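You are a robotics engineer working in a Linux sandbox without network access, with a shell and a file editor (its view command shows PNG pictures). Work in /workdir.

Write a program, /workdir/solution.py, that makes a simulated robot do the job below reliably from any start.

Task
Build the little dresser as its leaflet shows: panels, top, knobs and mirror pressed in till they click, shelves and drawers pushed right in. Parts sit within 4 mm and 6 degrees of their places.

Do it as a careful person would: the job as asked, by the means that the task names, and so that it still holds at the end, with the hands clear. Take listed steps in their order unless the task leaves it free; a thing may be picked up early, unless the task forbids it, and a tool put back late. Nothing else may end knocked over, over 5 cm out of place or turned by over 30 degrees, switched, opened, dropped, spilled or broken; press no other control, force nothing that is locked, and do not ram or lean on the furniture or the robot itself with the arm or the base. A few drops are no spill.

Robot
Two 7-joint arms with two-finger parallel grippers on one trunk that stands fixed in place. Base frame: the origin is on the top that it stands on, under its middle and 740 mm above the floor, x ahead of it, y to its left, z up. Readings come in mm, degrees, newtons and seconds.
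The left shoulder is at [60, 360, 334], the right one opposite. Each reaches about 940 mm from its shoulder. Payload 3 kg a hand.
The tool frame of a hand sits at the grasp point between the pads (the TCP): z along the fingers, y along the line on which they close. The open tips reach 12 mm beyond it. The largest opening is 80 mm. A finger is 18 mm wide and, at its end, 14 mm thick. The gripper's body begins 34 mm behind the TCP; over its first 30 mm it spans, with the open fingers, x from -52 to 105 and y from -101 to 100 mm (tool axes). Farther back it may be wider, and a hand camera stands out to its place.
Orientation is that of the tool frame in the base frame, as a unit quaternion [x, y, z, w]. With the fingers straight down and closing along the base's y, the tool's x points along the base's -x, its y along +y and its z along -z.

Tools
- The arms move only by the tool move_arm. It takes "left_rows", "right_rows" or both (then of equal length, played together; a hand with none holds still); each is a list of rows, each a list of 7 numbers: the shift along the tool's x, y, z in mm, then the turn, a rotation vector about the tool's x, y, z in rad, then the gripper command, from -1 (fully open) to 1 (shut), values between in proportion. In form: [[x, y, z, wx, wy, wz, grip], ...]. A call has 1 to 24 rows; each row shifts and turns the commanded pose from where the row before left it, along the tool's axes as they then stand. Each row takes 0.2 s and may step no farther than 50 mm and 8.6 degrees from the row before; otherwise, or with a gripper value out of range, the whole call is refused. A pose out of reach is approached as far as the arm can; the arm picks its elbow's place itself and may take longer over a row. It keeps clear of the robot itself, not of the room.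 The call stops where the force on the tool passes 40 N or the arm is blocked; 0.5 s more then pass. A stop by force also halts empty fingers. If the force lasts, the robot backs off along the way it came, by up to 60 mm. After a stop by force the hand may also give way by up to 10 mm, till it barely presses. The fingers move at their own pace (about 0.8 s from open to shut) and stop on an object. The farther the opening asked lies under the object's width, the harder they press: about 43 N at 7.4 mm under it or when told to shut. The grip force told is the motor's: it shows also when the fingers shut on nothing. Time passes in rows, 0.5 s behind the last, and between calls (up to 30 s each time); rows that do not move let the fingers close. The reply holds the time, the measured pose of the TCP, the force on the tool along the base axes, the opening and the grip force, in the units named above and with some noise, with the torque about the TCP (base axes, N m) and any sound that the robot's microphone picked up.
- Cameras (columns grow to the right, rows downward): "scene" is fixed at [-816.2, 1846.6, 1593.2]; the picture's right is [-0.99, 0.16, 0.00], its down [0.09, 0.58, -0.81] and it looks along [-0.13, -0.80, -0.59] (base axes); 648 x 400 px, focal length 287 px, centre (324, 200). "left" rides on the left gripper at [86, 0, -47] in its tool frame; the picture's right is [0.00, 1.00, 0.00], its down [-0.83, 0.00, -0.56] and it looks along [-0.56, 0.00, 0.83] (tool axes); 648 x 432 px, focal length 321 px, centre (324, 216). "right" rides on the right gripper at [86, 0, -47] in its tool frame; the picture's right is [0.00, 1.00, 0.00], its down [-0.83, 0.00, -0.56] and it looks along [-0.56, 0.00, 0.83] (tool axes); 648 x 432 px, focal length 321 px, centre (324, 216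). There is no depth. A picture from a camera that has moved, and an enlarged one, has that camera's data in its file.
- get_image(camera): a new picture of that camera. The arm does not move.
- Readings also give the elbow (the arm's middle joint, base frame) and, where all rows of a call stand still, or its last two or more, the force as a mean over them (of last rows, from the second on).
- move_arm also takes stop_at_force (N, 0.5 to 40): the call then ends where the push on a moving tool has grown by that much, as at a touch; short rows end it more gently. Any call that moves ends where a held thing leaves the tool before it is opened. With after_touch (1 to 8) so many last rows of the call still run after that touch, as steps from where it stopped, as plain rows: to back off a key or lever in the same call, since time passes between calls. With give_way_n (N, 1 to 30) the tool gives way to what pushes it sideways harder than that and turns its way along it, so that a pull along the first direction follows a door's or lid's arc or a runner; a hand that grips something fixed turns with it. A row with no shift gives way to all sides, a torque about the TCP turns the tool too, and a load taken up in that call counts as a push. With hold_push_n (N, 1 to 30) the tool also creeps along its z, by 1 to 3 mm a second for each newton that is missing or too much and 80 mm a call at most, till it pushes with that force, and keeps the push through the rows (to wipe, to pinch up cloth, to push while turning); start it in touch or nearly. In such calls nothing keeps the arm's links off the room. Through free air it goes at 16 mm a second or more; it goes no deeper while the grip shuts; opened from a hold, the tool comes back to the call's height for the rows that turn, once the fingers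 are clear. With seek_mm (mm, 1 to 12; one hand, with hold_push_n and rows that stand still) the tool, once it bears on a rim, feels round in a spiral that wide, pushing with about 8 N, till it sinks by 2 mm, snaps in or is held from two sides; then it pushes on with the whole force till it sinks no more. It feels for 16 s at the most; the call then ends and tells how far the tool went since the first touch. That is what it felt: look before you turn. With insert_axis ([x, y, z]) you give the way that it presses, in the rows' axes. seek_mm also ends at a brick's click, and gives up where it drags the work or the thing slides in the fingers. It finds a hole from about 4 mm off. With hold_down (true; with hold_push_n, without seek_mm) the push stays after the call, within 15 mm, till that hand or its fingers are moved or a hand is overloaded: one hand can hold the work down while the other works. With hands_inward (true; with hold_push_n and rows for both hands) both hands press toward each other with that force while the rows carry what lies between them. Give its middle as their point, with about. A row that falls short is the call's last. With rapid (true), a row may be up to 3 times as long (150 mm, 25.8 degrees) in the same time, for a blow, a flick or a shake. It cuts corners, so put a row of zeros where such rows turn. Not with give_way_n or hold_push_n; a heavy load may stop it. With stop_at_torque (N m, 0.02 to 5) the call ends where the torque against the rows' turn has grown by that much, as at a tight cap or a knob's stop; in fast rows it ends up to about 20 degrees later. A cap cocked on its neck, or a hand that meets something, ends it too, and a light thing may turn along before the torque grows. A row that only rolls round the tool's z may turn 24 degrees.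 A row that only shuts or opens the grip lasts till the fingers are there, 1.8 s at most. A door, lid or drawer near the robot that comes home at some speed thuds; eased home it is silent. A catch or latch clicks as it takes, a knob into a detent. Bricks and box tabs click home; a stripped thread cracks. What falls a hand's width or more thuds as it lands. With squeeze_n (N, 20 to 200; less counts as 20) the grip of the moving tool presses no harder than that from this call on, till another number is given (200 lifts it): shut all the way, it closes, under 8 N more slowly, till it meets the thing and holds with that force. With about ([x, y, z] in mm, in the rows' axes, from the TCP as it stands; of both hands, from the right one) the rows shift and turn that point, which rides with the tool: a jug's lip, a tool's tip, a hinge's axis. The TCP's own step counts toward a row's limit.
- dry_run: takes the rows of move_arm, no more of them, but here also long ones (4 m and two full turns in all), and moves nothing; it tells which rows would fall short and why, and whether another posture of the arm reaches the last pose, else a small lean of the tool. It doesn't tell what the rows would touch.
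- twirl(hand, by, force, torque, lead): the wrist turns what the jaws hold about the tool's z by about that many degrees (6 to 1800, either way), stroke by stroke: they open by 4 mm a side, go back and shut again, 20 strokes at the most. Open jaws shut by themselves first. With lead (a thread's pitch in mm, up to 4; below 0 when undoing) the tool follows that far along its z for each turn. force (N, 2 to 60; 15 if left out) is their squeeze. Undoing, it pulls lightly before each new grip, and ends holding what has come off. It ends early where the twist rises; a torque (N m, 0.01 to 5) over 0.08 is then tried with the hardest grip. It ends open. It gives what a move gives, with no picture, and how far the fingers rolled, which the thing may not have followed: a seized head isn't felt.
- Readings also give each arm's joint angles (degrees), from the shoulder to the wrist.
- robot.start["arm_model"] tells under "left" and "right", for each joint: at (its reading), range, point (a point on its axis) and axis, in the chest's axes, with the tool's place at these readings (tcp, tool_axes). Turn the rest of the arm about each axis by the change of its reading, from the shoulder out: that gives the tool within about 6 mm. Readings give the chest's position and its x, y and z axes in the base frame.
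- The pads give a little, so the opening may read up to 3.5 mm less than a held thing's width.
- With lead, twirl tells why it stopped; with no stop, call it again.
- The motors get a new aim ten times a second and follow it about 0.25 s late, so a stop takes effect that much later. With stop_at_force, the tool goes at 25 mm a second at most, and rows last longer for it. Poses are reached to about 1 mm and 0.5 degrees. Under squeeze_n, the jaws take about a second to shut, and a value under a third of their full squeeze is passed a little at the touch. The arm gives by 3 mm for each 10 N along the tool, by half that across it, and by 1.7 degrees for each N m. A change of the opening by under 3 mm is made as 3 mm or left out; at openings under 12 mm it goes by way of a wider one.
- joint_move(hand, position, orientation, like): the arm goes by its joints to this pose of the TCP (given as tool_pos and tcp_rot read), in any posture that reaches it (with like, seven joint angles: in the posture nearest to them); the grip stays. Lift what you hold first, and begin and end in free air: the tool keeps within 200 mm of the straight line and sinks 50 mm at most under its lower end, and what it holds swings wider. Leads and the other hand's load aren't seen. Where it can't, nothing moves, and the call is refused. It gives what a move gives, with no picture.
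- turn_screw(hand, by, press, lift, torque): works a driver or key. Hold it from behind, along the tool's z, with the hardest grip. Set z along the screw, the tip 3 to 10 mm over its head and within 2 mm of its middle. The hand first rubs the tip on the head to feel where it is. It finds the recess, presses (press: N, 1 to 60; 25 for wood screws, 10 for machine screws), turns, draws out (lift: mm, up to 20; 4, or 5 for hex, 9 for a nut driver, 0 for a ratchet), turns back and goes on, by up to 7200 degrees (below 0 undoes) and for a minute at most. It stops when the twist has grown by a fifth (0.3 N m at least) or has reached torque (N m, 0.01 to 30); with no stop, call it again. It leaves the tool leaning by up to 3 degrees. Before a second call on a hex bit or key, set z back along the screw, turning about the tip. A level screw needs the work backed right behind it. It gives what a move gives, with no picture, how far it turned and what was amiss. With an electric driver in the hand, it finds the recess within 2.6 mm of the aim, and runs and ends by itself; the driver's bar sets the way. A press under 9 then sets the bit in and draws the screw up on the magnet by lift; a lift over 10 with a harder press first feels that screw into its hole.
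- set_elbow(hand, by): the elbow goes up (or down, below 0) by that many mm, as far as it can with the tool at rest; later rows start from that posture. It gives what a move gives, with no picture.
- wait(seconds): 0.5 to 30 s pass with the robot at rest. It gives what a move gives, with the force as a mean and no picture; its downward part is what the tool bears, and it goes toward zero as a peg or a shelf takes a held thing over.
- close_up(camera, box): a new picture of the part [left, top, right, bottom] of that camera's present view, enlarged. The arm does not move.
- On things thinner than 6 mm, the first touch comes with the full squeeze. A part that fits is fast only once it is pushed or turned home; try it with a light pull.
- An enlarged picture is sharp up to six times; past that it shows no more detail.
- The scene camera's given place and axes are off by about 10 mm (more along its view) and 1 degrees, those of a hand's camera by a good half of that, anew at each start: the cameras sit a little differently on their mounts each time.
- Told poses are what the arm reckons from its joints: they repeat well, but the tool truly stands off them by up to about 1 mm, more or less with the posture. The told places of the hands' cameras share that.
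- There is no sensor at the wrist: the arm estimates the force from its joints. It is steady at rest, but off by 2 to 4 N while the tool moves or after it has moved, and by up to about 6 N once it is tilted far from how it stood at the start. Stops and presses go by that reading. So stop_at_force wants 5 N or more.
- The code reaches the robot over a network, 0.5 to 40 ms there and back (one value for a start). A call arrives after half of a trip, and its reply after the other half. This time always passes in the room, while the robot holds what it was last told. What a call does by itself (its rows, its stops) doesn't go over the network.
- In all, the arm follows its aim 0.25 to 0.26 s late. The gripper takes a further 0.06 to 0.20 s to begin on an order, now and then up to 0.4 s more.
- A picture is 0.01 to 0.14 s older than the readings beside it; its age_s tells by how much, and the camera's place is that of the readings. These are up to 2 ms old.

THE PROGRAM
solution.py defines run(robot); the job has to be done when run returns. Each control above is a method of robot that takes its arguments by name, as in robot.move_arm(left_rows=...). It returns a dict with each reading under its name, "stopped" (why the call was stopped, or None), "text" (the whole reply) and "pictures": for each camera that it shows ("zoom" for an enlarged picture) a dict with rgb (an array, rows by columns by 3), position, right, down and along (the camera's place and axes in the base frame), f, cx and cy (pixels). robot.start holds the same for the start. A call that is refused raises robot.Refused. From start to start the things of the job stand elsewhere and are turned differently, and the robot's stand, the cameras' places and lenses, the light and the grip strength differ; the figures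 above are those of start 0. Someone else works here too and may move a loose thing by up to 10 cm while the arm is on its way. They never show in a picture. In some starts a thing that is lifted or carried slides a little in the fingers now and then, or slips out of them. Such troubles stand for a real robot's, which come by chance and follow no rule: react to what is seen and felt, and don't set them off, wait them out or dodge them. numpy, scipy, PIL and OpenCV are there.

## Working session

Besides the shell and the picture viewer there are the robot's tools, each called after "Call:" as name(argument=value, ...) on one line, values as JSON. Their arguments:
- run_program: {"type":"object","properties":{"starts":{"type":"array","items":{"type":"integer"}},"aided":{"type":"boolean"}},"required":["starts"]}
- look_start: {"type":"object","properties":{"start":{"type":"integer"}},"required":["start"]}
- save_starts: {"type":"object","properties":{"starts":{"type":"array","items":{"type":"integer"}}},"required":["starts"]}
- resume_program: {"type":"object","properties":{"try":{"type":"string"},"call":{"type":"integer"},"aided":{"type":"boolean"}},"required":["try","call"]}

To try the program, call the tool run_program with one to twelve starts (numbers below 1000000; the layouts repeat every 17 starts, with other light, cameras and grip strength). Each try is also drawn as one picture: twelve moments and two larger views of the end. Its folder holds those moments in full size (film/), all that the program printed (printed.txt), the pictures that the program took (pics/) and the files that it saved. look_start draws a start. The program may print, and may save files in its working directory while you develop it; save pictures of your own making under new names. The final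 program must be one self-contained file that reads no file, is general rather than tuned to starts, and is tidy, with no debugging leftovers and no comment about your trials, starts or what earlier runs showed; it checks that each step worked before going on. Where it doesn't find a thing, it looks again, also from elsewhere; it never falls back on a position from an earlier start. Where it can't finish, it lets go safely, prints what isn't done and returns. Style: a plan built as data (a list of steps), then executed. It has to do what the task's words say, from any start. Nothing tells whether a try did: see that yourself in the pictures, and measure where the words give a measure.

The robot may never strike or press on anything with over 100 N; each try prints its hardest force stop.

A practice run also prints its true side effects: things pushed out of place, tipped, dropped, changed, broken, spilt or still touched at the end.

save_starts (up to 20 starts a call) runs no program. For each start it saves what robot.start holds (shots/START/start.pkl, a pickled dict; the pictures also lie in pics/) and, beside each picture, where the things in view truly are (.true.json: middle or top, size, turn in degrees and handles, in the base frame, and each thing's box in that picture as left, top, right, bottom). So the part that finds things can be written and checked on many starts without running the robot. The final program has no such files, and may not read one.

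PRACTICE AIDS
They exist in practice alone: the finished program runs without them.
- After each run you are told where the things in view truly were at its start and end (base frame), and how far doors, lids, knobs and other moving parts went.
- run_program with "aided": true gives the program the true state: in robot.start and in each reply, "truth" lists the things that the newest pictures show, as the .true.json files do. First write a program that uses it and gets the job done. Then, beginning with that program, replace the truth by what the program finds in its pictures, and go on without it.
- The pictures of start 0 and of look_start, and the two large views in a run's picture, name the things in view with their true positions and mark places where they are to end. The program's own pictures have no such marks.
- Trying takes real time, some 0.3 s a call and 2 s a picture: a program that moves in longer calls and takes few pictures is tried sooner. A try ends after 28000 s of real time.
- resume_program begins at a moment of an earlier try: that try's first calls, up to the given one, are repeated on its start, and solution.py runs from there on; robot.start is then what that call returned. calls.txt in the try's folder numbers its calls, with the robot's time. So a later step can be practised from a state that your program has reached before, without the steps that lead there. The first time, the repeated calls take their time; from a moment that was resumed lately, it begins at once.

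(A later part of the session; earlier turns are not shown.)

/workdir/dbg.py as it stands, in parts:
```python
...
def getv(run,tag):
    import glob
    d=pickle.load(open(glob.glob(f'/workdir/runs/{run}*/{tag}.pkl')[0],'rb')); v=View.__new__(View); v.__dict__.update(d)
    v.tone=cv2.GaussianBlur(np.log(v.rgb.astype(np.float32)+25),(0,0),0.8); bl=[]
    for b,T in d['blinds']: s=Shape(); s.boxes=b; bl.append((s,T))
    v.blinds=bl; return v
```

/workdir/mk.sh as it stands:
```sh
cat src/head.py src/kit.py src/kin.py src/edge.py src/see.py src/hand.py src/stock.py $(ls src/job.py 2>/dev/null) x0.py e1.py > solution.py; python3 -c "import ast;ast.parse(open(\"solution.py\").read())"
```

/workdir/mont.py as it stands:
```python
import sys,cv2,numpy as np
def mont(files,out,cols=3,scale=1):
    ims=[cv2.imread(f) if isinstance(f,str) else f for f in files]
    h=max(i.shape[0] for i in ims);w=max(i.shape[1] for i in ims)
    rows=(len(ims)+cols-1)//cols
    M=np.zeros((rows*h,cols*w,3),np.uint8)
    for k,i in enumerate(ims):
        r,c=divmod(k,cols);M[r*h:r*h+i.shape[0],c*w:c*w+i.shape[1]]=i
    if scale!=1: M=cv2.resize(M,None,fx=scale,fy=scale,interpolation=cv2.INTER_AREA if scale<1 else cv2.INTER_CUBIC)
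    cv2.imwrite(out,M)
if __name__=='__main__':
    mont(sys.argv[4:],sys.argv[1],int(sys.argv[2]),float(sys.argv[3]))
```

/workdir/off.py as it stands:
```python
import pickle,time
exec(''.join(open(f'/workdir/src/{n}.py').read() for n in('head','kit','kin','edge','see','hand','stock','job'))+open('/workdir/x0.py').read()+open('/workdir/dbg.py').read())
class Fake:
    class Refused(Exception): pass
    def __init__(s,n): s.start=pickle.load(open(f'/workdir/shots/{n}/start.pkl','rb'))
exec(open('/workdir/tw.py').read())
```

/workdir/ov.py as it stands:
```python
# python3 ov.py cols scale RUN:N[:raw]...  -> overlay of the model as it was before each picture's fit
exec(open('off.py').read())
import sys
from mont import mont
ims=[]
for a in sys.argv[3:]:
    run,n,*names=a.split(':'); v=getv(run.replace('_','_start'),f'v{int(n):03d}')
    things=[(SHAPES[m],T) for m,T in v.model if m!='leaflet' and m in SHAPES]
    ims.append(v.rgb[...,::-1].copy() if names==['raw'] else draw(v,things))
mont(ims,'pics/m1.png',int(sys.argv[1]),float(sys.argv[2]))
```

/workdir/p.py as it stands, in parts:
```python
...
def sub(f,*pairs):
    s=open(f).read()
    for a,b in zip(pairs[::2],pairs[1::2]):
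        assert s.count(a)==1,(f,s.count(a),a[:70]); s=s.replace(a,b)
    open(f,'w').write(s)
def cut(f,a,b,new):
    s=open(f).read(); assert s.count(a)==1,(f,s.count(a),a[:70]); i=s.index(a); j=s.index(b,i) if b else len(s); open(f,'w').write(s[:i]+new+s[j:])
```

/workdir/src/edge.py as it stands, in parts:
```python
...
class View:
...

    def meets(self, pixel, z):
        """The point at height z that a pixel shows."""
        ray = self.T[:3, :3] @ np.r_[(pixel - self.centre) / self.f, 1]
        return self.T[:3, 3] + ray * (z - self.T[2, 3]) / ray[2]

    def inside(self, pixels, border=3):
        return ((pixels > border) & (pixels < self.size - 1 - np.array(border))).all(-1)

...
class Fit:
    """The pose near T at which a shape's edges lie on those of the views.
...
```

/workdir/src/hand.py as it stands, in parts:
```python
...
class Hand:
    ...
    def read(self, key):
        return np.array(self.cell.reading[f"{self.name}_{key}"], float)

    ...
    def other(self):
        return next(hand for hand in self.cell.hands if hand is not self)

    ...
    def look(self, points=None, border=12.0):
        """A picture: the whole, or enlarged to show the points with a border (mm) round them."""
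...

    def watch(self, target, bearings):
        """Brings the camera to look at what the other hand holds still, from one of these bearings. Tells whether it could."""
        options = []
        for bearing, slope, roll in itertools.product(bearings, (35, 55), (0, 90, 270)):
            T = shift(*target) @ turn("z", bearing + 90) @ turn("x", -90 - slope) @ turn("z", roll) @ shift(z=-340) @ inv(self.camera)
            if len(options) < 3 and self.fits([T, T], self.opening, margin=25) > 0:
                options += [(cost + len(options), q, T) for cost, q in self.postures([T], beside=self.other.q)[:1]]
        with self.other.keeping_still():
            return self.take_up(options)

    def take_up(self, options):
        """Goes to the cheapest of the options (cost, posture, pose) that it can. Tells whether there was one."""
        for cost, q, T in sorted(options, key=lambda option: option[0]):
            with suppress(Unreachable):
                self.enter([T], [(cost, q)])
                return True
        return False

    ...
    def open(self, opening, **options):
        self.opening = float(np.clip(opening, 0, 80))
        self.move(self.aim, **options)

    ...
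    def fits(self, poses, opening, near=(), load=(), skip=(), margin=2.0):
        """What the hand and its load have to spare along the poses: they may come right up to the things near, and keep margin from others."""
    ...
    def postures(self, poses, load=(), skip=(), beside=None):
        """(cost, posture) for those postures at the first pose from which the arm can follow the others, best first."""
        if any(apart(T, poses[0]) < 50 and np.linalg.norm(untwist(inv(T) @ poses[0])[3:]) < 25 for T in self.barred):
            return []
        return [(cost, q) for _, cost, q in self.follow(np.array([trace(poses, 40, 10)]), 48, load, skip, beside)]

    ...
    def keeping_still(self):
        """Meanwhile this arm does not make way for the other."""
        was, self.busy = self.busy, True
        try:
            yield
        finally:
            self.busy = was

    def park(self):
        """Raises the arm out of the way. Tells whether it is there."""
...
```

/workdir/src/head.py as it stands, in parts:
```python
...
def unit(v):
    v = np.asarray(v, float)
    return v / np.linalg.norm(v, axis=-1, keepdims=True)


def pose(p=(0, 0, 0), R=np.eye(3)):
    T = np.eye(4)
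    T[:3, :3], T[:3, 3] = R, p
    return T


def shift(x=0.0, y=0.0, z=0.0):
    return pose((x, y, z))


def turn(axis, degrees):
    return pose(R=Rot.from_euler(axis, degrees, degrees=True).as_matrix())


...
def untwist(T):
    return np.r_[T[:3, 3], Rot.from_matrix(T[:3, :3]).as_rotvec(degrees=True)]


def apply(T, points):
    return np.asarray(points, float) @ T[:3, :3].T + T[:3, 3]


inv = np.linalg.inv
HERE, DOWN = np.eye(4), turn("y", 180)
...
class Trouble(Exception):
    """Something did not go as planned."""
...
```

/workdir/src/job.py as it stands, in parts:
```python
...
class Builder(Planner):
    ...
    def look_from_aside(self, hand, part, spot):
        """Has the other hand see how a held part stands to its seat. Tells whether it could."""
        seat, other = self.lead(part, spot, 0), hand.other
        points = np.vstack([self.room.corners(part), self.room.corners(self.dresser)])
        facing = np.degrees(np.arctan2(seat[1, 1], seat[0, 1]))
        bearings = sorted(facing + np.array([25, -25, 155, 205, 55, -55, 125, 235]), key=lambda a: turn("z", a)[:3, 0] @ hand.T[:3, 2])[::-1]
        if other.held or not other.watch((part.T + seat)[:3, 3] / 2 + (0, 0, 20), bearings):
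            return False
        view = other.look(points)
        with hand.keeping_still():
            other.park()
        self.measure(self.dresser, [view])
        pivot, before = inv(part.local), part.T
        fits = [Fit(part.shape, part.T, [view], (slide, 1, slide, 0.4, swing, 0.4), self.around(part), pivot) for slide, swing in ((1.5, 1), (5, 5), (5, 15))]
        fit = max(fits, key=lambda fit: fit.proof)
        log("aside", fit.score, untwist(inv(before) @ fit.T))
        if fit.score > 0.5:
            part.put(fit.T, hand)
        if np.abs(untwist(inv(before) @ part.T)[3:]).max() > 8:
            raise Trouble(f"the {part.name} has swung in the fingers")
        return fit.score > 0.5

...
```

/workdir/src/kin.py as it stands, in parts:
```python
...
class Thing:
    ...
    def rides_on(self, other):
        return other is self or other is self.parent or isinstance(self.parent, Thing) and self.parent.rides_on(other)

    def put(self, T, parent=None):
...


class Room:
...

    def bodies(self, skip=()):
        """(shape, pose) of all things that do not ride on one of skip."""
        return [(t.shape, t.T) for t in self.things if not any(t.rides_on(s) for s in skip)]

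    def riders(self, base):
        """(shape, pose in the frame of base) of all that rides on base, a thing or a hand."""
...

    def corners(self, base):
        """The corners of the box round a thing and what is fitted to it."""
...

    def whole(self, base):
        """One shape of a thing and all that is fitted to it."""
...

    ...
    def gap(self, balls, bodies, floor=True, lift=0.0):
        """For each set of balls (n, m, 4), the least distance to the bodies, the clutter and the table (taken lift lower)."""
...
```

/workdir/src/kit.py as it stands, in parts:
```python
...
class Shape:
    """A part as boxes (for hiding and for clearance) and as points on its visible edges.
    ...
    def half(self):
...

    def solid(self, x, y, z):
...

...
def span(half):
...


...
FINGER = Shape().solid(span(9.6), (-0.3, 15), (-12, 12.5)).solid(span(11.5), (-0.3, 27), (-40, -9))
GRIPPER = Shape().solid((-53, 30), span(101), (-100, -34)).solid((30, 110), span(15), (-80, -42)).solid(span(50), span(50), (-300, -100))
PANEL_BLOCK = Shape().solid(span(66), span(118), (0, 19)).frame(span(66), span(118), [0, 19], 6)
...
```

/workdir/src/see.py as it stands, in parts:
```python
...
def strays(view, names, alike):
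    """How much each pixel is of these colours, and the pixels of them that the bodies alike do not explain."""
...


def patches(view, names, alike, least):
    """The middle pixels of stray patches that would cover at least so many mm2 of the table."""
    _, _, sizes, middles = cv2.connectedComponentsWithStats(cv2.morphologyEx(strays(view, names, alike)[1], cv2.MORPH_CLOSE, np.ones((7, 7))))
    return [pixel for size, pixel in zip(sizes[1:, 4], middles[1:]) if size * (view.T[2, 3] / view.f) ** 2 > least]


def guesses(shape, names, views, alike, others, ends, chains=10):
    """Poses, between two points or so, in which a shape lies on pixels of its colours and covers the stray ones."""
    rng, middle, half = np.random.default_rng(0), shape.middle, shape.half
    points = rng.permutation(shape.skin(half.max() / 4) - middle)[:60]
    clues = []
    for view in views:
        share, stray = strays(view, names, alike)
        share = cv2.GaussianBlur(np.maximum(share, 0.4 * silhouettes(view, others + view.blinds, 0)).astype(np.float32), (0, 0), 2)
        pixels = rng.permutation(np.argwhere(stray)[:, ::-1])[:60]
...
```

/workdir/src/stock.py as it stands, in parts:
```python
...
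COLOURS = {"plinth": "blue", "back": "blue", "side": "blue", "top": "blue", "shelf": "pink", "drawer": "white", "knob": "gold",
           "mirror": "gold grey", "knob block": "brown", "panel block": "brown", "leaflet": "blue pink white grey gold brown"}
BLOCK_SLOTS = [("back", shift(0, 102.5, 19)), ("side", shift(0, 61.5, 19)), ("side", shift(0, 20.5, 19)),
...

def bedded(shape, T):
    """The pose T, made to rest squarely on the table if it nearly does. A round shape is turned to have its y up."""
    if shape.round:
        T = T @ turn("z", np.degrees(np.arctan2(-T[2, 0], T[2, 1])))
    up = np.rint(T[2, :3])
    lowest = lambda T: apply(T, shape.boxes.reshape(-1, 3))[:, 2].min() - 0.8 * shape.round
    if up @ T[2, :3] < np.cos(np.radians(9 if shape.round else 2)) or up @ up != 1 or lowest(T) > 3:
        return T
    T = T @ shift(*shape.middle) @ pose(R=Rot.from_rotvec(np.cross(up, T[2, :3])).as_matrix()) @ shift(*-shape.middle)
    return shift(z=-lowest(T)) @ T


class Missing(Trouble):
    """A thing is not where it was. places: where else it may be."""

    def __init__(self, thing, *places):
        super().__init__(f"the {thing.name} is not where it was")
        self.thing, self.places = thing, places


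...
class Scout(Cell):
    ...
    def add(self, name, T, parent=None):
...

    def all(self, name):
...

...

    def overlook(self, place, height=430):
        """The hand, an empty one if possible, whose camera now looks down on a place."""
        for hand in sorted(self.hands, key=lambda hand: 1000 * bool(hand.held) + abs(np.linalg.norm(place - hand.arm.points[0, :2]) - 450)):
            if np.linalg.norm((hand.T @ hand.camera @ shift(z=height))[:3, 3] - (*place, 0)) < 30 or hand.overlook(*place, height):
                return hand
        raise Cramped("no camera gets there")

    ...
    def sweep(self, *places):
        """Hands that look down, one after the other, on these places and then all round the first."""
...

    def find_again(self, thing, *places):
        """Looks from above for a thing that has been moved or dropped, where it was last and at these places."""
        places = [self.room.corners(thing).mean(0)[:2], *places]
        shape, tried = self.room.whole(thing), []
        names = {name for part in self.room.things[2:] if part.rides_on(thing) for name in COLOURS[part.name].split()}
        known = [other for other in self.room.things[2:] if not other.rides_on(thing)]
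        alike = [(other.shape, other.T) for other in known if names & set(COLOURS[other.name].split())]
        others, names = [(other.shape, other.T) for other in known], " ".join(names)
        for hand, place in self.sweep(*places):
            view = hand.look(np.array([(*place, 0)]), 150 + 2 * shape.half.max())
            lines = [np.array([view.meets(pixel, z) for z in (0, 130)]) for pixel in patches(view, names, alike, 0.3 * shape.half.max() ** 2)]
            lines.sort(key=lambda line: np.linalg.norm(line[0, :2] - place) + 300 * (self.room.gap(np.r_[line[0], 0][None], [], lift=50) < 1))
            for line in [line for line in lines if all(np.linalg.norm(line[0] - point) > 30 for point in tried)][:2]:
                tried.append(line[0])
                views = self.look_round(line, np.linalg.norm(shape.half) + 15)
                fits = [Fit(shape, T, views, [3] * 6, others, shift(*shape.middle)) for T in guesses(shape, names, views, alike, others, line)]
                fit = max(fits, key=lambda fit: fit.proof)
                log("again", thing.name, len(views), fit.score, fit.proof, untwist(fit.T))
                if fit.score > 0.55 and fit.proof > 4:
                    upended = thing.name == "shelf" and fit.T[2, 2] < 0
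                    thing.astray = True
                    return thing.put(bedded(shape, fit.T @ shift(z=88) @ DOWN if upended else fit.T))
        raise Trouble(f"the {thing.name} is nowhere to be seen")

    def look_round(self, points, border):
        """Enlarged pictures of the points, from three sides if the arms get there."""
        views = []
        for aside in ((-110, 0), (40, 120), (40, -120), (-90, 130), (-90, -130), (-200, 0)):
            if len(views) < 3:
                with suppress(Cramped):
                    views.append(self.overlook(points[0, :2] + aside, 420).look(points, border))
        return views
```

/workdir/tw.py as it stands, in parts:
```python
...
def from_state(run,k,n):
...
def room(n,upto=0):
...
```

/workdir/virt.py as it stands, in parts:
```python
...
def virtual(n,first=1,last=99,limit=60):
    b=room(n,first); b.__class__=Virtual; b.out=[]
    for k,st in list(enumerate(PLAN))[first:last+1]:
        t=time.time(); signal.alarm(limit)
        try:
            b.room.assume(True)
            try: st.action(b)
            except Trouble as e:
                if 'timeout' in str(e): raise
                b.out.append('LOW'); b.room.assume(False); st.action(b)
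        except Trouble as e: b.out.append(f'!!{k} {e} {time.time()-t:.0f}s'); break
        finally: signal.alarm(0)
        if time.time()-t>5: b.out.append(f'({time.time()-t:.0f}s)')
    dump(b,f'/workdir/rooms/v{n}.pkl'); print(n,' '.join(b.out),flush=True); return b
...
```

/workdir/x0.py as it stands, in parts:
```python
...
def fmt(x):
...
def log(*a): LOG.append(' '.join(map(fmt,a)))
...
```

View /workdir/pics/m1.png

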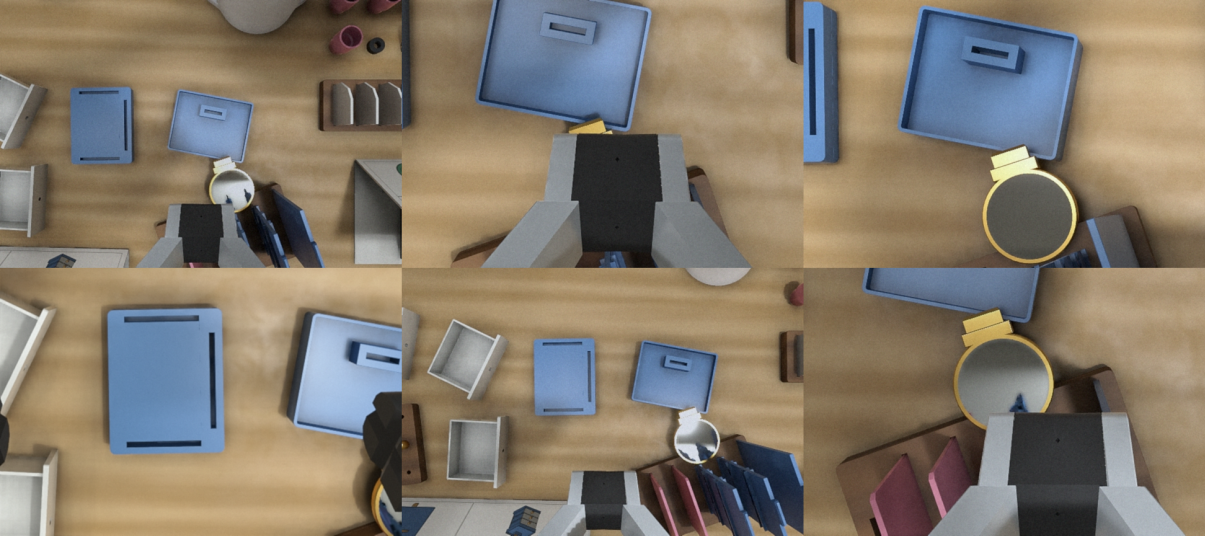

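```bash
cd /workdir && cat > t1.py <<'E'
from p import *
cut('src/hand.py','    def watch(','    def take_up','''    def watch(self, target, bearings, slopes, beside=None):
        """Brings the camera to look at a point, along one of these bearings and slopes. Tells whether it could."""
        options, load = [], self.room.riders(self)
        for bearing, slope, roll in itertools.product(bearings, slopes, (0, 90, 270)):
            T = shift(*target) @ turn("z", bearing - 90) @ turn("x", -90 - slope) @ turn("z", roll) @ shift(z=-350) @ inv(self.camera)
            if len(options) < 3 and self.fits([T, T], self.opening, load=load, margin=25) > 0:
                options += [(cost + len(options), q, T) for cost, q in self.postures([T], load, beside=beside)[:1]]
        return self.take_up(options)

''')
cut('src/stock.py','    def look_round(',None,'''    def look_round(self, points, border):
        """Enlarged pictures of the points, from three sides if the arms get there."""
        views, target = [], points.mean(0)
        for bearing in (0, 110, -110):
            hand = next((hand for hand in self.nearest(target[:2]) if hand.watch(target, np.add(bearing, (0, -30, 30)), [68])), None)
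            views += [hand.look(points, border)] if hand else []
        return views
''')
sub('src/stock.py','''    def overlook(self, place, height=430):
        """The hand, an empty one if possible, whose camera now looks down on a place."""
        for hand in sorted(self.hands, key=lambda hand: 1000 * bool(hand.held) + abs(np.linalg.norm(place - hand.arm.points[0, :2]) - 450)):
''','''    def nearest(self, place):
        """The hands, first the one that is better placed to look at a place."""
        return sorted(self.hands, key=lambda hand: 1000 * bool(hand.held) + abs(np.linalg.norm(place - hand.arm.points[0, :2]) - 450))

    def overlook(self, place, height=430):
        """The hand whose camera now looks down on a place."""
        for hand in self.nearest(place):
''',
'''        alike = [(other.shape, other.T) for other in known if names & set(COLOURS[other.name].split())]''',
'''        alike = [(other.shape, other.T) for other in known if names & {"grey", *COLOURS[other.name].split()}]''',
'''        for hand, place in self.sweep(*places):
            view = hand.look(np.array([(*place, 0)]), 150 + 2''','''        for hand, place in self.sweep(*places):
            hand.open(hand.opening if hand.held else 80)
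            view = hand.look(np.array([(*place, 0)]), 150 + 2''',
'"blue pink white grey gold brown"','"blue pink white gold brown"',
'''                views = self.look_round(line, np.linalg.norm(shape.half) + 15)
''','''                views = [view] + self.look_round(line, np.linalg.norm(shape.half) + 15)
''','guesses(shape, names, views, alike, others, line)','guesses(shape, names, views[1:] or views, alike, others, line)')
sub('src/job.py','''        if other.held or not other.watch((part.T + seat)[:3, 3] / 2 + (0, 0, 20), bearings):
            return False
        view = other.look(points)
        with hand.keeping_still():
            other.park()
''','''        with hand.keeping_still():
            if other.held or not other.watch((part.T + seat)[:3, 3] / 2 + (0, 0, 20), bearings, (35, 55), hand.q):
                return False
            view = other.look(points)
            other.park()
''','key=lambda a: turn("z", a)[:3, 0] @ hand.T[:3, 2])[::-1]','key=lambda a: turn("z", a)[:3, 0] @ hand.T[:3, 2])')
E
python3 t1.py && sh mk.sh && cat > t2.py <<'E'
exec(open('off.py').read())
T=shift(400,0,0)@turn('z',0-90)@turn('x',-90-68)@shift(z=-350); print(T)
E
python3 t2.py
```

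```text
[[  0.    -0.93   0.37 268.89]
 [ -1.    -0.     0.    -0.  ]
 [  0.    -0.37  -0.93 324.51]
 [  0.     0.     0.     1.  ]]
```

Call:
run_program(starts=[1,2], aided=true)

```text
start 1: the program ran to its end; ended at 890 s after 671 calls; force stops 0; side effects: dr drawer0 was dropped, not set down; dr mirror was dropped, not set down; dr side1 was dropped, not set down; dr drawer2 was dropped, not set down; dr back was dropped, not set down; dr side0 was dropped, not set down; picture: runs/040_start1/film.png
truly, at the start (base frame, mm): dresser plinth middle [408.0, 26.0, 9.0], turned -28.0 degrees; slide-in shelf middle [530.0, 276.0, 49.0], turned -13.0 degrees; slide-in shelf middle [520.0, 236.0, 49.0], turned -13.0 degrees; little drawer middle [420.0, -149.0, 19.0], turned 171.0 degrees; little drawer middle [216.0, -212.0, 19.0], turned 163.0 degrees; back panel middle [559.0, 395.0, 80.0], turned -13.0 degrees; side panel middle [549.0, 355.0, 80.0], turned -103.0 degrees; side panel middle [539.0, 316.0, 80.0], turned -103.0 degrees; dresser top middle [362.0, 309.0, 14.0], turned 87.0 degrees; drawer knob middle [523.0, -260.0, 8.0], turned 110.0 degrees; round mirror middle [511.0, 196.0, 57.0], turned -13.0 degrees; dresser leaflet middle [644.0, -65.0, 133.0], turned -90.0 degrees; panel block middle [535.0, 296.0, 10.0], turned -103.0 degrees; white corner tray middle [469.0, -440.0, 15.0], turned -90.0 degrees; dish divider middle [265.0, 495.0, 35.0], turned -180.0 degrees; dish divider middle [265.0, 535.0, 35.0], turned -180.0 degrees
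truly, at the end (base frame, mm): dresser plinth middle [408.0, 26.0, 9.0], turned -28.0 degrees; slide-in shelf middle [530.0, 276.0, 49.0], turned -13.0 degrees; slide-in shelf middle [520.0, 236.0, 49.0], turned -13.0 degrees; little drawer middle [314.0, 102.0, 45.0], turned 76.0 degrees; little drawer middle [420.0, -149.0, 19.0], turned 171.0 degrees; little drawer middle [190.0, -291.0, 19.0], turned -66.0 degrees; back panel middle [358.0, 578.0, 58.0], turned -93.0 degrees; side panel middle [367.0, 592.0, 38.0], turned -180.0 degrees; side panel middle [539.0, 316.0, 80.0], turned -103.0 degrees; dresser top middle [362.0, 309.0, 14.0], turned 87.0 degrees; drawer knob middle [377.0, -243.0, 20.0], turned -89.0 degrees; drawer knob middle [300.0, -316.0, 8.0], turned -38.0 degrees; drawer knob middle [523.0, -260.0, 8.0], turned 110.0 degrees; round mirror middle [324.0, -107.0, 3.0], turned 33.0 degrees; dresser leaflet middle [644.0, -65.0, 133.0], turned -90.0 degrees; knob block middle [426.0, -241.0, 9.0], turned -89.0 degrees

start 2: the program ran to its end; ended at 777 s after 595 calls; force stops 0; side effects: dr side0 was dropped, not set down; dr back was dropped, not set down; dr side1 was dropped, not set down; dr drawer0 was dropped, not set down; dr mirror was dropped, not set down; picture: runs/040_start2/film.png
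truly, at the start (base frame, mm): dresser plinth middle [301.0, 79.0, 9.0], turned 1.0 degrees; slide-in shelf middle [512.0, 288.0, 49.0], turned 19.0 degrees; slide-in shelf middle [526.0, 250.0, 49.0], turned 19.0 degrees; little drawer middle [430.0, -75.0, 19.0], turned 177.0 degrees; little drawer middle [237.0, -247.0, 19.0], turned 170.0 degrees; back panel middle [471.0, 404.0, 80.0], turned 19.0 degrees; side panel middle [485.0, 366.0, 80.0], turned -71.0 degrees; side panel middle [499.0, 327.0, 80.0], turned -71.0 degrees; dresser top middle [302.0, 274.0, 14.0], turned 79.0 degrees; round mirror middle [539.0, 211.0, 57.0], turned 19.0 degrees; dresser leaflet middle [620.0, -88.0, 133.0], turned -91.0 degrees; panel block middle [505.0, 308.0, 10.0], turned -71.0 degrees; dish divider middle [265.0, 495.0, 35.0], turned -180.0 degrees; knob block middle [422.0, -205.0, 9.0], turned -83.0 degrees; dish divider middle [265.0, 535.0, 35.0], turned -180.0 degrees; dish divider middle [265.0, 575.0, 35.0], turned -180.0 degrees
truly, at the end (base frame, mm): dresser plinth middle [301.0, 79.0, 9.0], turned 1.0 degrees; slide-in shelf middle [512.0, 288.0, 49.0], turned 19.0 degrees; slide-in shelf middle [526.0, 249.0, 49.0], turned 19.0 degrees; little drawer middle [261.0, -134.0, 19.0], turned -104.0 degrees; little drawer middle [430.0, -75.0, 19.0], turned 177.0 degrees; little drawer middle [237.0, -248.0, 19.0], turned 172.0 degrees; back panel middle [320.0, 425.0, 12.0], turned -59.0 degrees; side panel middle [485.0, 366.0, 80.0], turned -71.0 degrees; side panel middle [455.0, 62.0, 7.0], turned -9.0 degrees; dresser top middle [302.0, 272.0, 14.0], turned 80.0 degrees; drawer knob middle [383.0, -267.0, 8.0], turned 13.0 degrees; drawer knob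 middle [299.0, -106.0, 11.0], turned 178.0 degrees; drawer knob middle [468.0, -234.0, 8.0], turned 145.0 degrees; round mirror middle [391.0, 310.0, 24.0], turned 126.0 degrees; panel block middle [505.0, 308.0, 10.0], turned -71.0 degrees; dresser leaflet middle [621.0, -88.0, 133.0], turned -91.0 degrees
```

```bash
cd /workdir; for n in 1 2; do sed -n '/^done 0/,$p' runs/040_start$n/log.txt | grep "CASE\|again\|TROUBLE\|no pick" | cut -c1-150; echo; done
```

```text
again side 4 0.77 272.00 [366.7 652.8 38.3 46.8 96.0 -96.2]
CASE side True 27 30 [366.7 593.3 38.5] [142.1 127.9 89.9] [0.3 -1.3 0.5] 90 cpu 5.04
no pick shelf
again drawer 4 0.41 -15.62 [470.5 -167.1 44.6 -58.0 79.3 -69.1]
again drawer 3 0.37 -21.84 [427.8 -405.8 44.9 -106.9 -34.7 32.5]
again drawer 3 0.22 -52.19 [86.9 -294.2 44.2 -143.2 -43.4 18.3]
again drawer 2 0.34 -30.23 [376.6 -588.1 102.1 -112.0 -15.3 -73.3]
again drawer 4 0.21 -74.47 [159.3 -316.2 125.4 -34.1 137.2 -76.9]
again drawer 4 0.19 -64.08 [344.7 63.0 265.8 -86.9 16.1 -28.2]
again drawer 4 0.46 5.24 [351.1 54.4 47.2 -72.2 -43.6 50.9]
again drawer 4 0.23 -46.07 [505.6 174.4 246.6 -56.3 72.3 -54.7]
again drawer 2 0.32 -11.44 [-70.7 -313.8 194.6 -149.3 -17.5 -24.1]
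again drawer 3 0.28 -47.60 [308.8 -642.0 55.1 -69.4 -64.7 49.7]
again drawer 3 0.42 -12.93 [487.8 -397.7 69.4 -77.1 26.6 -42.5]
again drawer 2 0.19 -17.95 [52.1 -344.9 267.8 -13.1 -83.3 127.8]
TROUBLE the drawer is nowhere to be seen
CASE drawer False 32 63 [352.1 -250.5 294.3] [94.1 85.5 6.1] [67.9 101.5 -275.3] 90 cpu 53.82
again drawer 4 0.66 111.74 [296.4 107.2 -1.3 141.8 110.8 -0.4]
CASE drawer True 65 68 [314.5 102.9 44.5] [90.0 90.0 180.0] [-0.5 -0.9 0.5] 180 cpu 3.14
again mirror 4 0.67 106.32 [314.5 -69.2 4.4 -19.3 118.9 -115.7]
CASE mirror True 70 73 [326.3 -104.3 3.0] [90.0 180.0 90.0] [-2.3 -2.7 -0.0] 90 cpu 3.63
again back 4 0.77 115.12 [308.1 580.5 23.3 -41.7 44.6 -84.8]
CASE back True 75 78 [356.8 577.7 57.4] [90.5 145.0 55.0] [1.2 0.3 0.6] 55 cpu 2.31
again knob 4 0.73 103.80 [302.1 -313.6 7.7 98.7 19.2 -73.0]
CASE knob True 80 83 [300.4 -315.9 8.0] [90.0 0.0 90.0] [-0.4 -0.1 0.0] 90 cpu 3.58
no pick shelf
again side 4 0.76 240.05 [539.2 315.7 19.2 -0.0 -0.2 -13.2]
CASE side True 85 88 [539.1 315.7 78.7] [89.8 90.0 0.2] [-0.1 0.3 1.3] 0 cpu 4.23
again knob 4 0.78 79.39 [376.7 -242.7 17.1 1.4 -1.4 -148.6]
CASE knob True 90 93 [376.7 -242.7 20.0] [90.0 88.5 1.5] [0.3 -0.3 0.0] 0 cpu 3.09

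again mirror 4 0.53 35.91 [356.0 337.3 25.3 -58.0 90.6 -88.4]
again mirror 3 0.05 -84.47 [69.8 386.6 144.4 -4.5 -120.5 103.9]
again mirror 4 0.31 -52.48 [266.5 570.7 28.7 26.3 119.6 -111.3]
again mirror 4 0.30 -48.83 [294.5 497.3 22.6 55.7 -77.3 -108.4]
again mirror 4 0.29 -72.07 [267.6 609.5 25.8 88.0 20.8 -6.7]
again mirror 3 0.07 -99.81 [98.4 332.2 125.4 24.5 -72.3 -106.4]
again mirror 4 0.32 -48.36 [158.3 670.6 99.4 106.8 -124.7 36.5]
again mirror 4 0.30 -69.37 [167.3 786.8 50.7 106.0 24.1 11.3]
again mirror 3 0.13 -92.26 [-48.6 298.8 107.9 -63.3 72.4 -39.9]
again mirror 3 0.21 -51.28 [1.3 -21.1 170.2 -73.3 46.6 26.7]
again mirror 2 0.20 -27.99 [54.3 -268.8 217.7 68.4 102.7 69.7]
TROUBLE the mirror is nowhere to be seen
CASE mirror False 27 59 [316.4 257.8 203.3] [69.9 110.3 29.3] [74.6 52.2 -179.3] 92 cpu 38.96
no pick shelf
again side 4 0.77 223.55 [484.8 365.0 18.8 -0.1 -0.1 19.3]
CASE side True 61 64 [484.7 365.1 78.3] [89.9 90.2 0.2] [0.3 0.9 1.7] 0 cpu 3.94
again back 4 0.79 154.42 [267.2 393.5 12.9 -76.6 51.3 -39.2]
CASE back True 66 69 [318.1 424.3 13.1] [98.8 171.2 89.8] [1.9 0.7 -1.1] 90 cpu 3.16
again knob 4 0.62 59.79 [311.3 -85.8 10.8 80.6 -43.5 8.5]
CASE knob True 71 74 [310.2 -88.5 8.0] [90.0 0.0 90.0] [-0.2 -0.5 3.0] 90 cpu 3.79
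no pick knob
no pick shelf
again drawer 3 0.35 -28.93 [422.7 -463.3 71.0 -45.3 -77.3 68.3]
again drawer 4 0.63 79.49 [216.9 -153.4 57.8 -80.6 -49.4 87.8]
CASE drawer True 76 81 [258.3 -163.4 35.5] [113.3 155.5 82.8] [2.7 1.4 3.5] 87 cpu 8.49
again drawer 4 0.55 23.97 [286.6 -244.3 32.4 -65.9 80.8 -70.4]
CASE drawer True 83 86 [241.3 -236.6 17.9] [93.2 174.0 95.1] [-4.3 -11.4 1.1] 90 cpu 4.75
again side 4 0.66 151.46 [394.0 60.7 5.4 -69.7 67.8 -68.9]
CASE side True 88 91 [453.5 62.0 6.5] [90.0 180.0 90.0] [1.5 0.0 0.5] 90 cpu 4.16
```

```bash
cd /workdir && python3 ov.py 4 0.47 040_1:32:raw 040_1:33:raw 040_1:54:raw 040_1:55:raw 040_2:27:raw 040_2:28:raw 040_2:29:raw 040_2:30:raw 040_2:76:raw 040_2:80:raw 040_2:83:raw 040_2:85:raw
```

```text
(no output)
```

View /workdir/pics/m1.png

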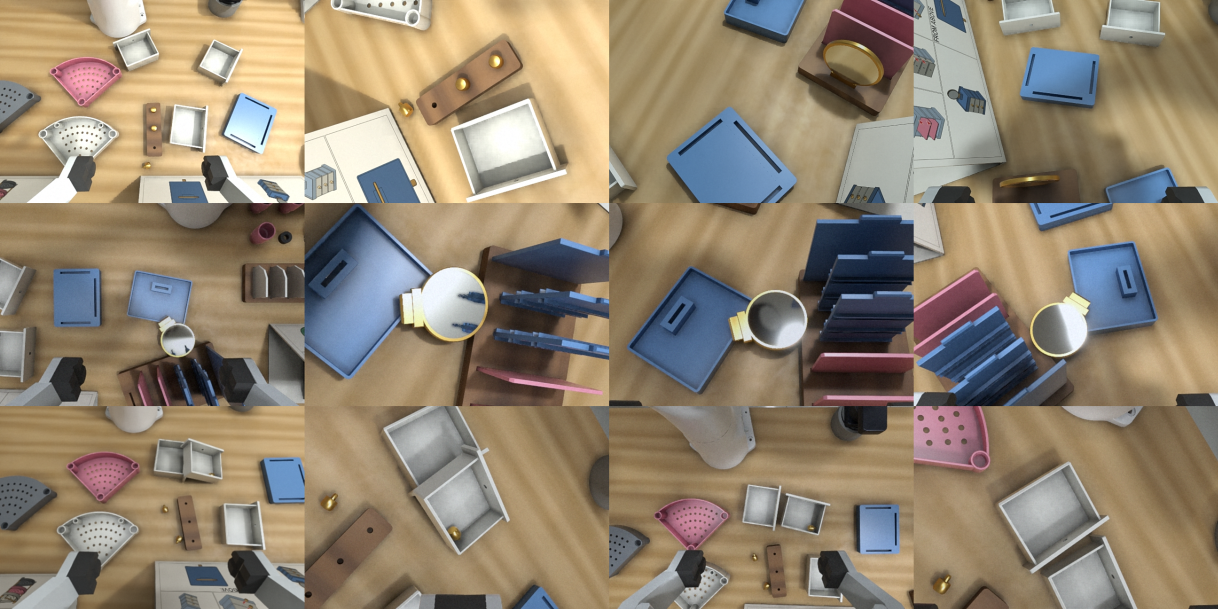

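```bash
cd /workdir && cat > t1.py <<'E'
from p import *
cut('src/see.py','def patches(','def guesses','''def patches(view, names, alike, radius, is_clutter):
    """(share, line of sight) for the places where stray pixels fill some of a disc of this radius, but for those on clutter."""
    stray, size = strays(view, names, alike)[1].astype(np.float32), radius * view.f / view.T[2, 3]
    pixels = np.argwhere(stray)
    stray[tuple(pixels[is_clutter(view.meets(pixels[:, ::-1], 10))].T)] = 0
    share = cv2.GaussianBlur(stray, (0, 0), 0.5 * size)
    peaks = np.argwhere((share == ndimage.maximum_filter(share, int(2 * size))) & (share > 0.04))
    return [(share[v, u], np.array([view.meets((u, v), z) for z in (0, 130)])) for v, u in peaks]


''')
cut('src/edge.py','    def meets(','    def inside','''    def meets(self, pixels, z):
        """The points at height z that pixels show."""
        rays = (pixels - self.centre) / self.f @ self.T[:3, :2].T + self.T[:3, 2]
        return self.T[:3, 3] + rays * (z - self.T[2, 3]) / rays[..., 2:]

''')
sub('src/kin.py','''    def bodies(self, skip=()):''','''    def is_clutter(self, points):
        return self.gap(np.c_[points, np.zeros(len(points))][:, None], [], lift=50) < 3

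    def bodies(self, skip=()):''')
sub('src/kit.py','GRIPPER =','COLUMN = Shape().solid(span(50), span(62), (0, 400)).solid((-140, 62), span(50), (0, 400))\nGRIPPER =')
cut('src/stock.py','def bedded(','class Missing','''def bedded(shape, T, angle=2.0, gap=2.0):
    """The pose T, made to rest squarely on the table if it does so within angle and gap. A round shape is turned to have its y up."""
    if shape.round:
        T, angle = T @ turn("z", np.degrees(np.arctan2(-T[2, 0], T[2, 1]))), max(angle, 9)
    up = np.rint(0.7 * T[2, :3])
    lowest = lambda T: apply(T, shape.boxes.reshape(-1, 3))[:, 2].min() - 0.8 * shape.round
    if up @ T[2, :3] < np.cos(np.radians(angle)) or lowest(T) > gap:
        return T
    T = T @ shift(*shape.middle) @ pose(R=Rot.from_rotvec(unit(np.cross(up, T[2, :3]) + 1e-9) * np.arccos(min(up @ T[2, :3], 1))).as_matrix())
    return shift(z=-lowest(T @ shift(*-shape.middle))) @ T @ shift(*-shape.middle)


def locate(shape, names, views, alike, others, line):
    """The best fit of a shape in any attitude, near a line of sight. All views but the first are enlarged."""
    def best(starts, doubt, count):
        return sorted((Fit(shape, T, views, [doubt] * 6, others, shift(*shape.middle)) for T in starts), key=lambda fit: -fit.proof)[:count]
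    fits = best(guesses(shape, names, views[1:] or views, alike, others, line), 3, 3)
    middles = [shift(*apply(fit.T, shape.middle)) for fit in fits]
    resting = [middle @ turn("z", a) @ inv(middle) @ bedded(shape, fit.T, 30, 40) for fit, middle in zip(fits, middles) for a in (0, 90, 180, 270)]
    fits += best([fit.T for fit in fits] + resting, 4, 2)
    return max(fits + best([fit.T for fit in fits], 1.5, 1), key=lambda fit: fit.proof)


''')
cut('src/stock.py','    def find_again(','    def look_round','''    def company(self, thing):
        """The colours of a thing with what is fitted to it, the bodies that may show the same colours, and all other bodies."""
        names = {name for part in self.room.things[2:] if part.rides_on(thing) for name in COLOURS[part.name].split()}
        known = [other for other in self.room.things[2:] if not other.rides_on(thing)]
        alike = [(other.shape, other.T) for other in known if names & {"grey", *COLOURS[other.name].split()}]
        columns = [(COLUMN, shift(*hand.arm.points[0, :2])) for hand in self.hands]
        return " ".join(names), alike + columns, [(other.shape, other.T) for other in known]

    def find_again(self, thing, *places):
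        """Looks for a thing that has been moved or dropped, where it was last and at these places."""
        shape, (names, alike, others), tried = self.room.whole(thing), self.company(thing), []
        for hand, place in self.sweep(self.room.corners(thing).mean(0)[:2], *places):
            hand.open(hand.opening if hand.held else 80)
            view = hand.look(np.array([(*place, 0)]), 150 + 2 * shape.half.max())
            found = patches(view, names, alike, shape.half.max(), self.room.is_clutter)
            lines = [line for share, line in sorted(found, key=lambda pair: np.linalg.norm(pair[1][0, :2] - place) / 800 - pair[0])]
            for line in [line for line in lines if all(np.linalg.norm(line[0] - point) > shape.half.max() / 2 for point in tried)][:2]:
                tried.append(line[0])
                fit = locate(shape, names, [view] + self.look_round(line, np.linalg.norm(shape.half) + 15), alike, others, line)
                log("again", thing.name, line[0], len(fit.views), fit.score, fit.proof, untwist(fit.T))
                if fit.score > 0.5 and fit.proof > 20:
                    upended = thing.name == "shelf" and fit.T[2, 2] < 0
                    thing.astray = True
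                    return thing.put(bedded(shape, fit.T @ shift(z=88) @ DOWN if upended else fit.T))
        raise Trouble(f"the {thing.name} is nowhere to be seen")

''')
E
python3 t1.py && cat > t3.py <<'E'
exec(open('off.py').read())
import sys
for run,n in (('040_start1',1),('040_start2',2)):
  for k,c in enumerate(pickle.load(open(f'runs/{run}/cases.pkl','rb'))):
    b=from_state(run,101+k,n); part=b.room.things[c['index']]; v=getv(run,f"v{c['pics'][0]:03d}")
    for t,(m,T) in zip(b.room.things[2:],v.model): t.put(T)
    names,alike,others=b.company(part); shape=part.shape; place=apply(c['was'],shape.middle)[:2]
    found=sorted(patches(v,names,alike,shape.half.max(),b.room.is_clutter),key=lambda p:np.linalg.norm(p[1][0,:2]-place)/800-p[0])
    s=' '.join(f'{a:.2f}{fmt(l[0,:2])}' for a,l in found[:3]); t=time.time()
    a,e=c['pics']; vs=[v]+[getv(run,f'v{i:03d}') for i in (range(e-2,e+1) if c['ok'] else range(a+1,a+4))]
    f=locate(shape,names,vs,alike,others,found[0][1]); cen=apply(bedded(shape,f.T),shape.middle)
    key={'back':'back panel','side':'side panel','drawer':'little drawer','knob':'drawer knob'}.get(part.name,part.name)
    near=min([x for x in c['truth'] if key in x['name']],key=lambda x:np.linalg.norm(np.array(x['centre'])-cen))
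    print(part.name,s,'|',f'{f.score:.2f} {f.proof:.0f}',fmt(cen),fmt(near['centre']-cen),f'{time.time()-t:.0f}s')
E
timeout 500 python3 t3.py
```

```text
side 0.17[348.9 574.2] | 0.77 273 [366.7 593.3 38.5] [0.3 -1.3 0.5] 7s
drawer 0.78[176.8 -291.9] 0.77[429.9 -451.9] 0.83[343.5 -692.6] | 0.80 77 [188.9 -290.9 17.2] [1.1 -0.1 1.8] 5s
drawer 0.59[304.2 89.5] 0.74[254.2 638.7] 0.13[431.4 322.6] | 0.66 112 [314.5 102.9 44.4] [-0.5 -0.9 0.6] 6s
mirror 0.97[184.1 -303.1] 0.68[328.3 -111.2] 0.94[272.8 -420.2] | 0.39 -12 [196.5 -278.1 42.3] [127.5 171.1 -39.3] 4s
back 0.97[71.5 1027.8] 0.29[316.6 559.1] 0.65[258.0 992.1] | 0.53 1 [124.1 944.2 87.4] [233.9 -366.2 -29.4] 2s
knob 0.28[296.1 -321.8] 0.26[289.1 -81.2] | 0.73 104 [300.3 -315.9 8.0] [-0.3 -0.1 -0.0] 5s
side 0.18[547.0 316.2] | 0.76 241 [539.1 315.7 78.7] [-0.1 0.3 1.3] 6s
knob 0.40[378.6 -245.6] | 0.79 81 [376.5 -242.7 19.9] [0.5 -0.3 0.1] 4s
mirror 0.64[396.3 315.5] 0.92[264.8 594.5] 0.43[138.7 525.8] | 0.57 55 [407.8 311.2 22.4] [-16.8 -1.2 1.6] 6s
side 0.18[484.2 365.5] 0.08[192.4 804.7] | 0.77 224 [484.7 365.1 78.3] [0.3 0.9 1.7] 6s
back 0.86[319.1 422.0] 0.88[60.1 988.9] 0.34[254.6 940.3] | 0.81 168 [318.2 424.2 13.4] [1.8 0.8 -1.4] 4s
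knob 0.53[310.2 -91.9] | 0.71 91 [310.1 -88.3 10.7] [-0.1 -0.7 0.3] 4s
drawer 0.79[436.8 -414.3] 0.75[233.6 -141.0] 0.86[353.6 -733.8] | 0.44 -2 [430.2 -397.2 48.2] [-193.2 151.2 -29.2] 4s
drawer 0.76[236.6 -260.4] 0.86[361.7 -693.4] 0.45[455.5 -375.8] | 0.66 79 [236.9 -248.4 18.5] [0.1 0.4 0.5] 7s
side 0.76[452.0 61.4] | 0.66 155 [453.6 62.1 6.7] [1.4 -0.1 0.3] 9s
```

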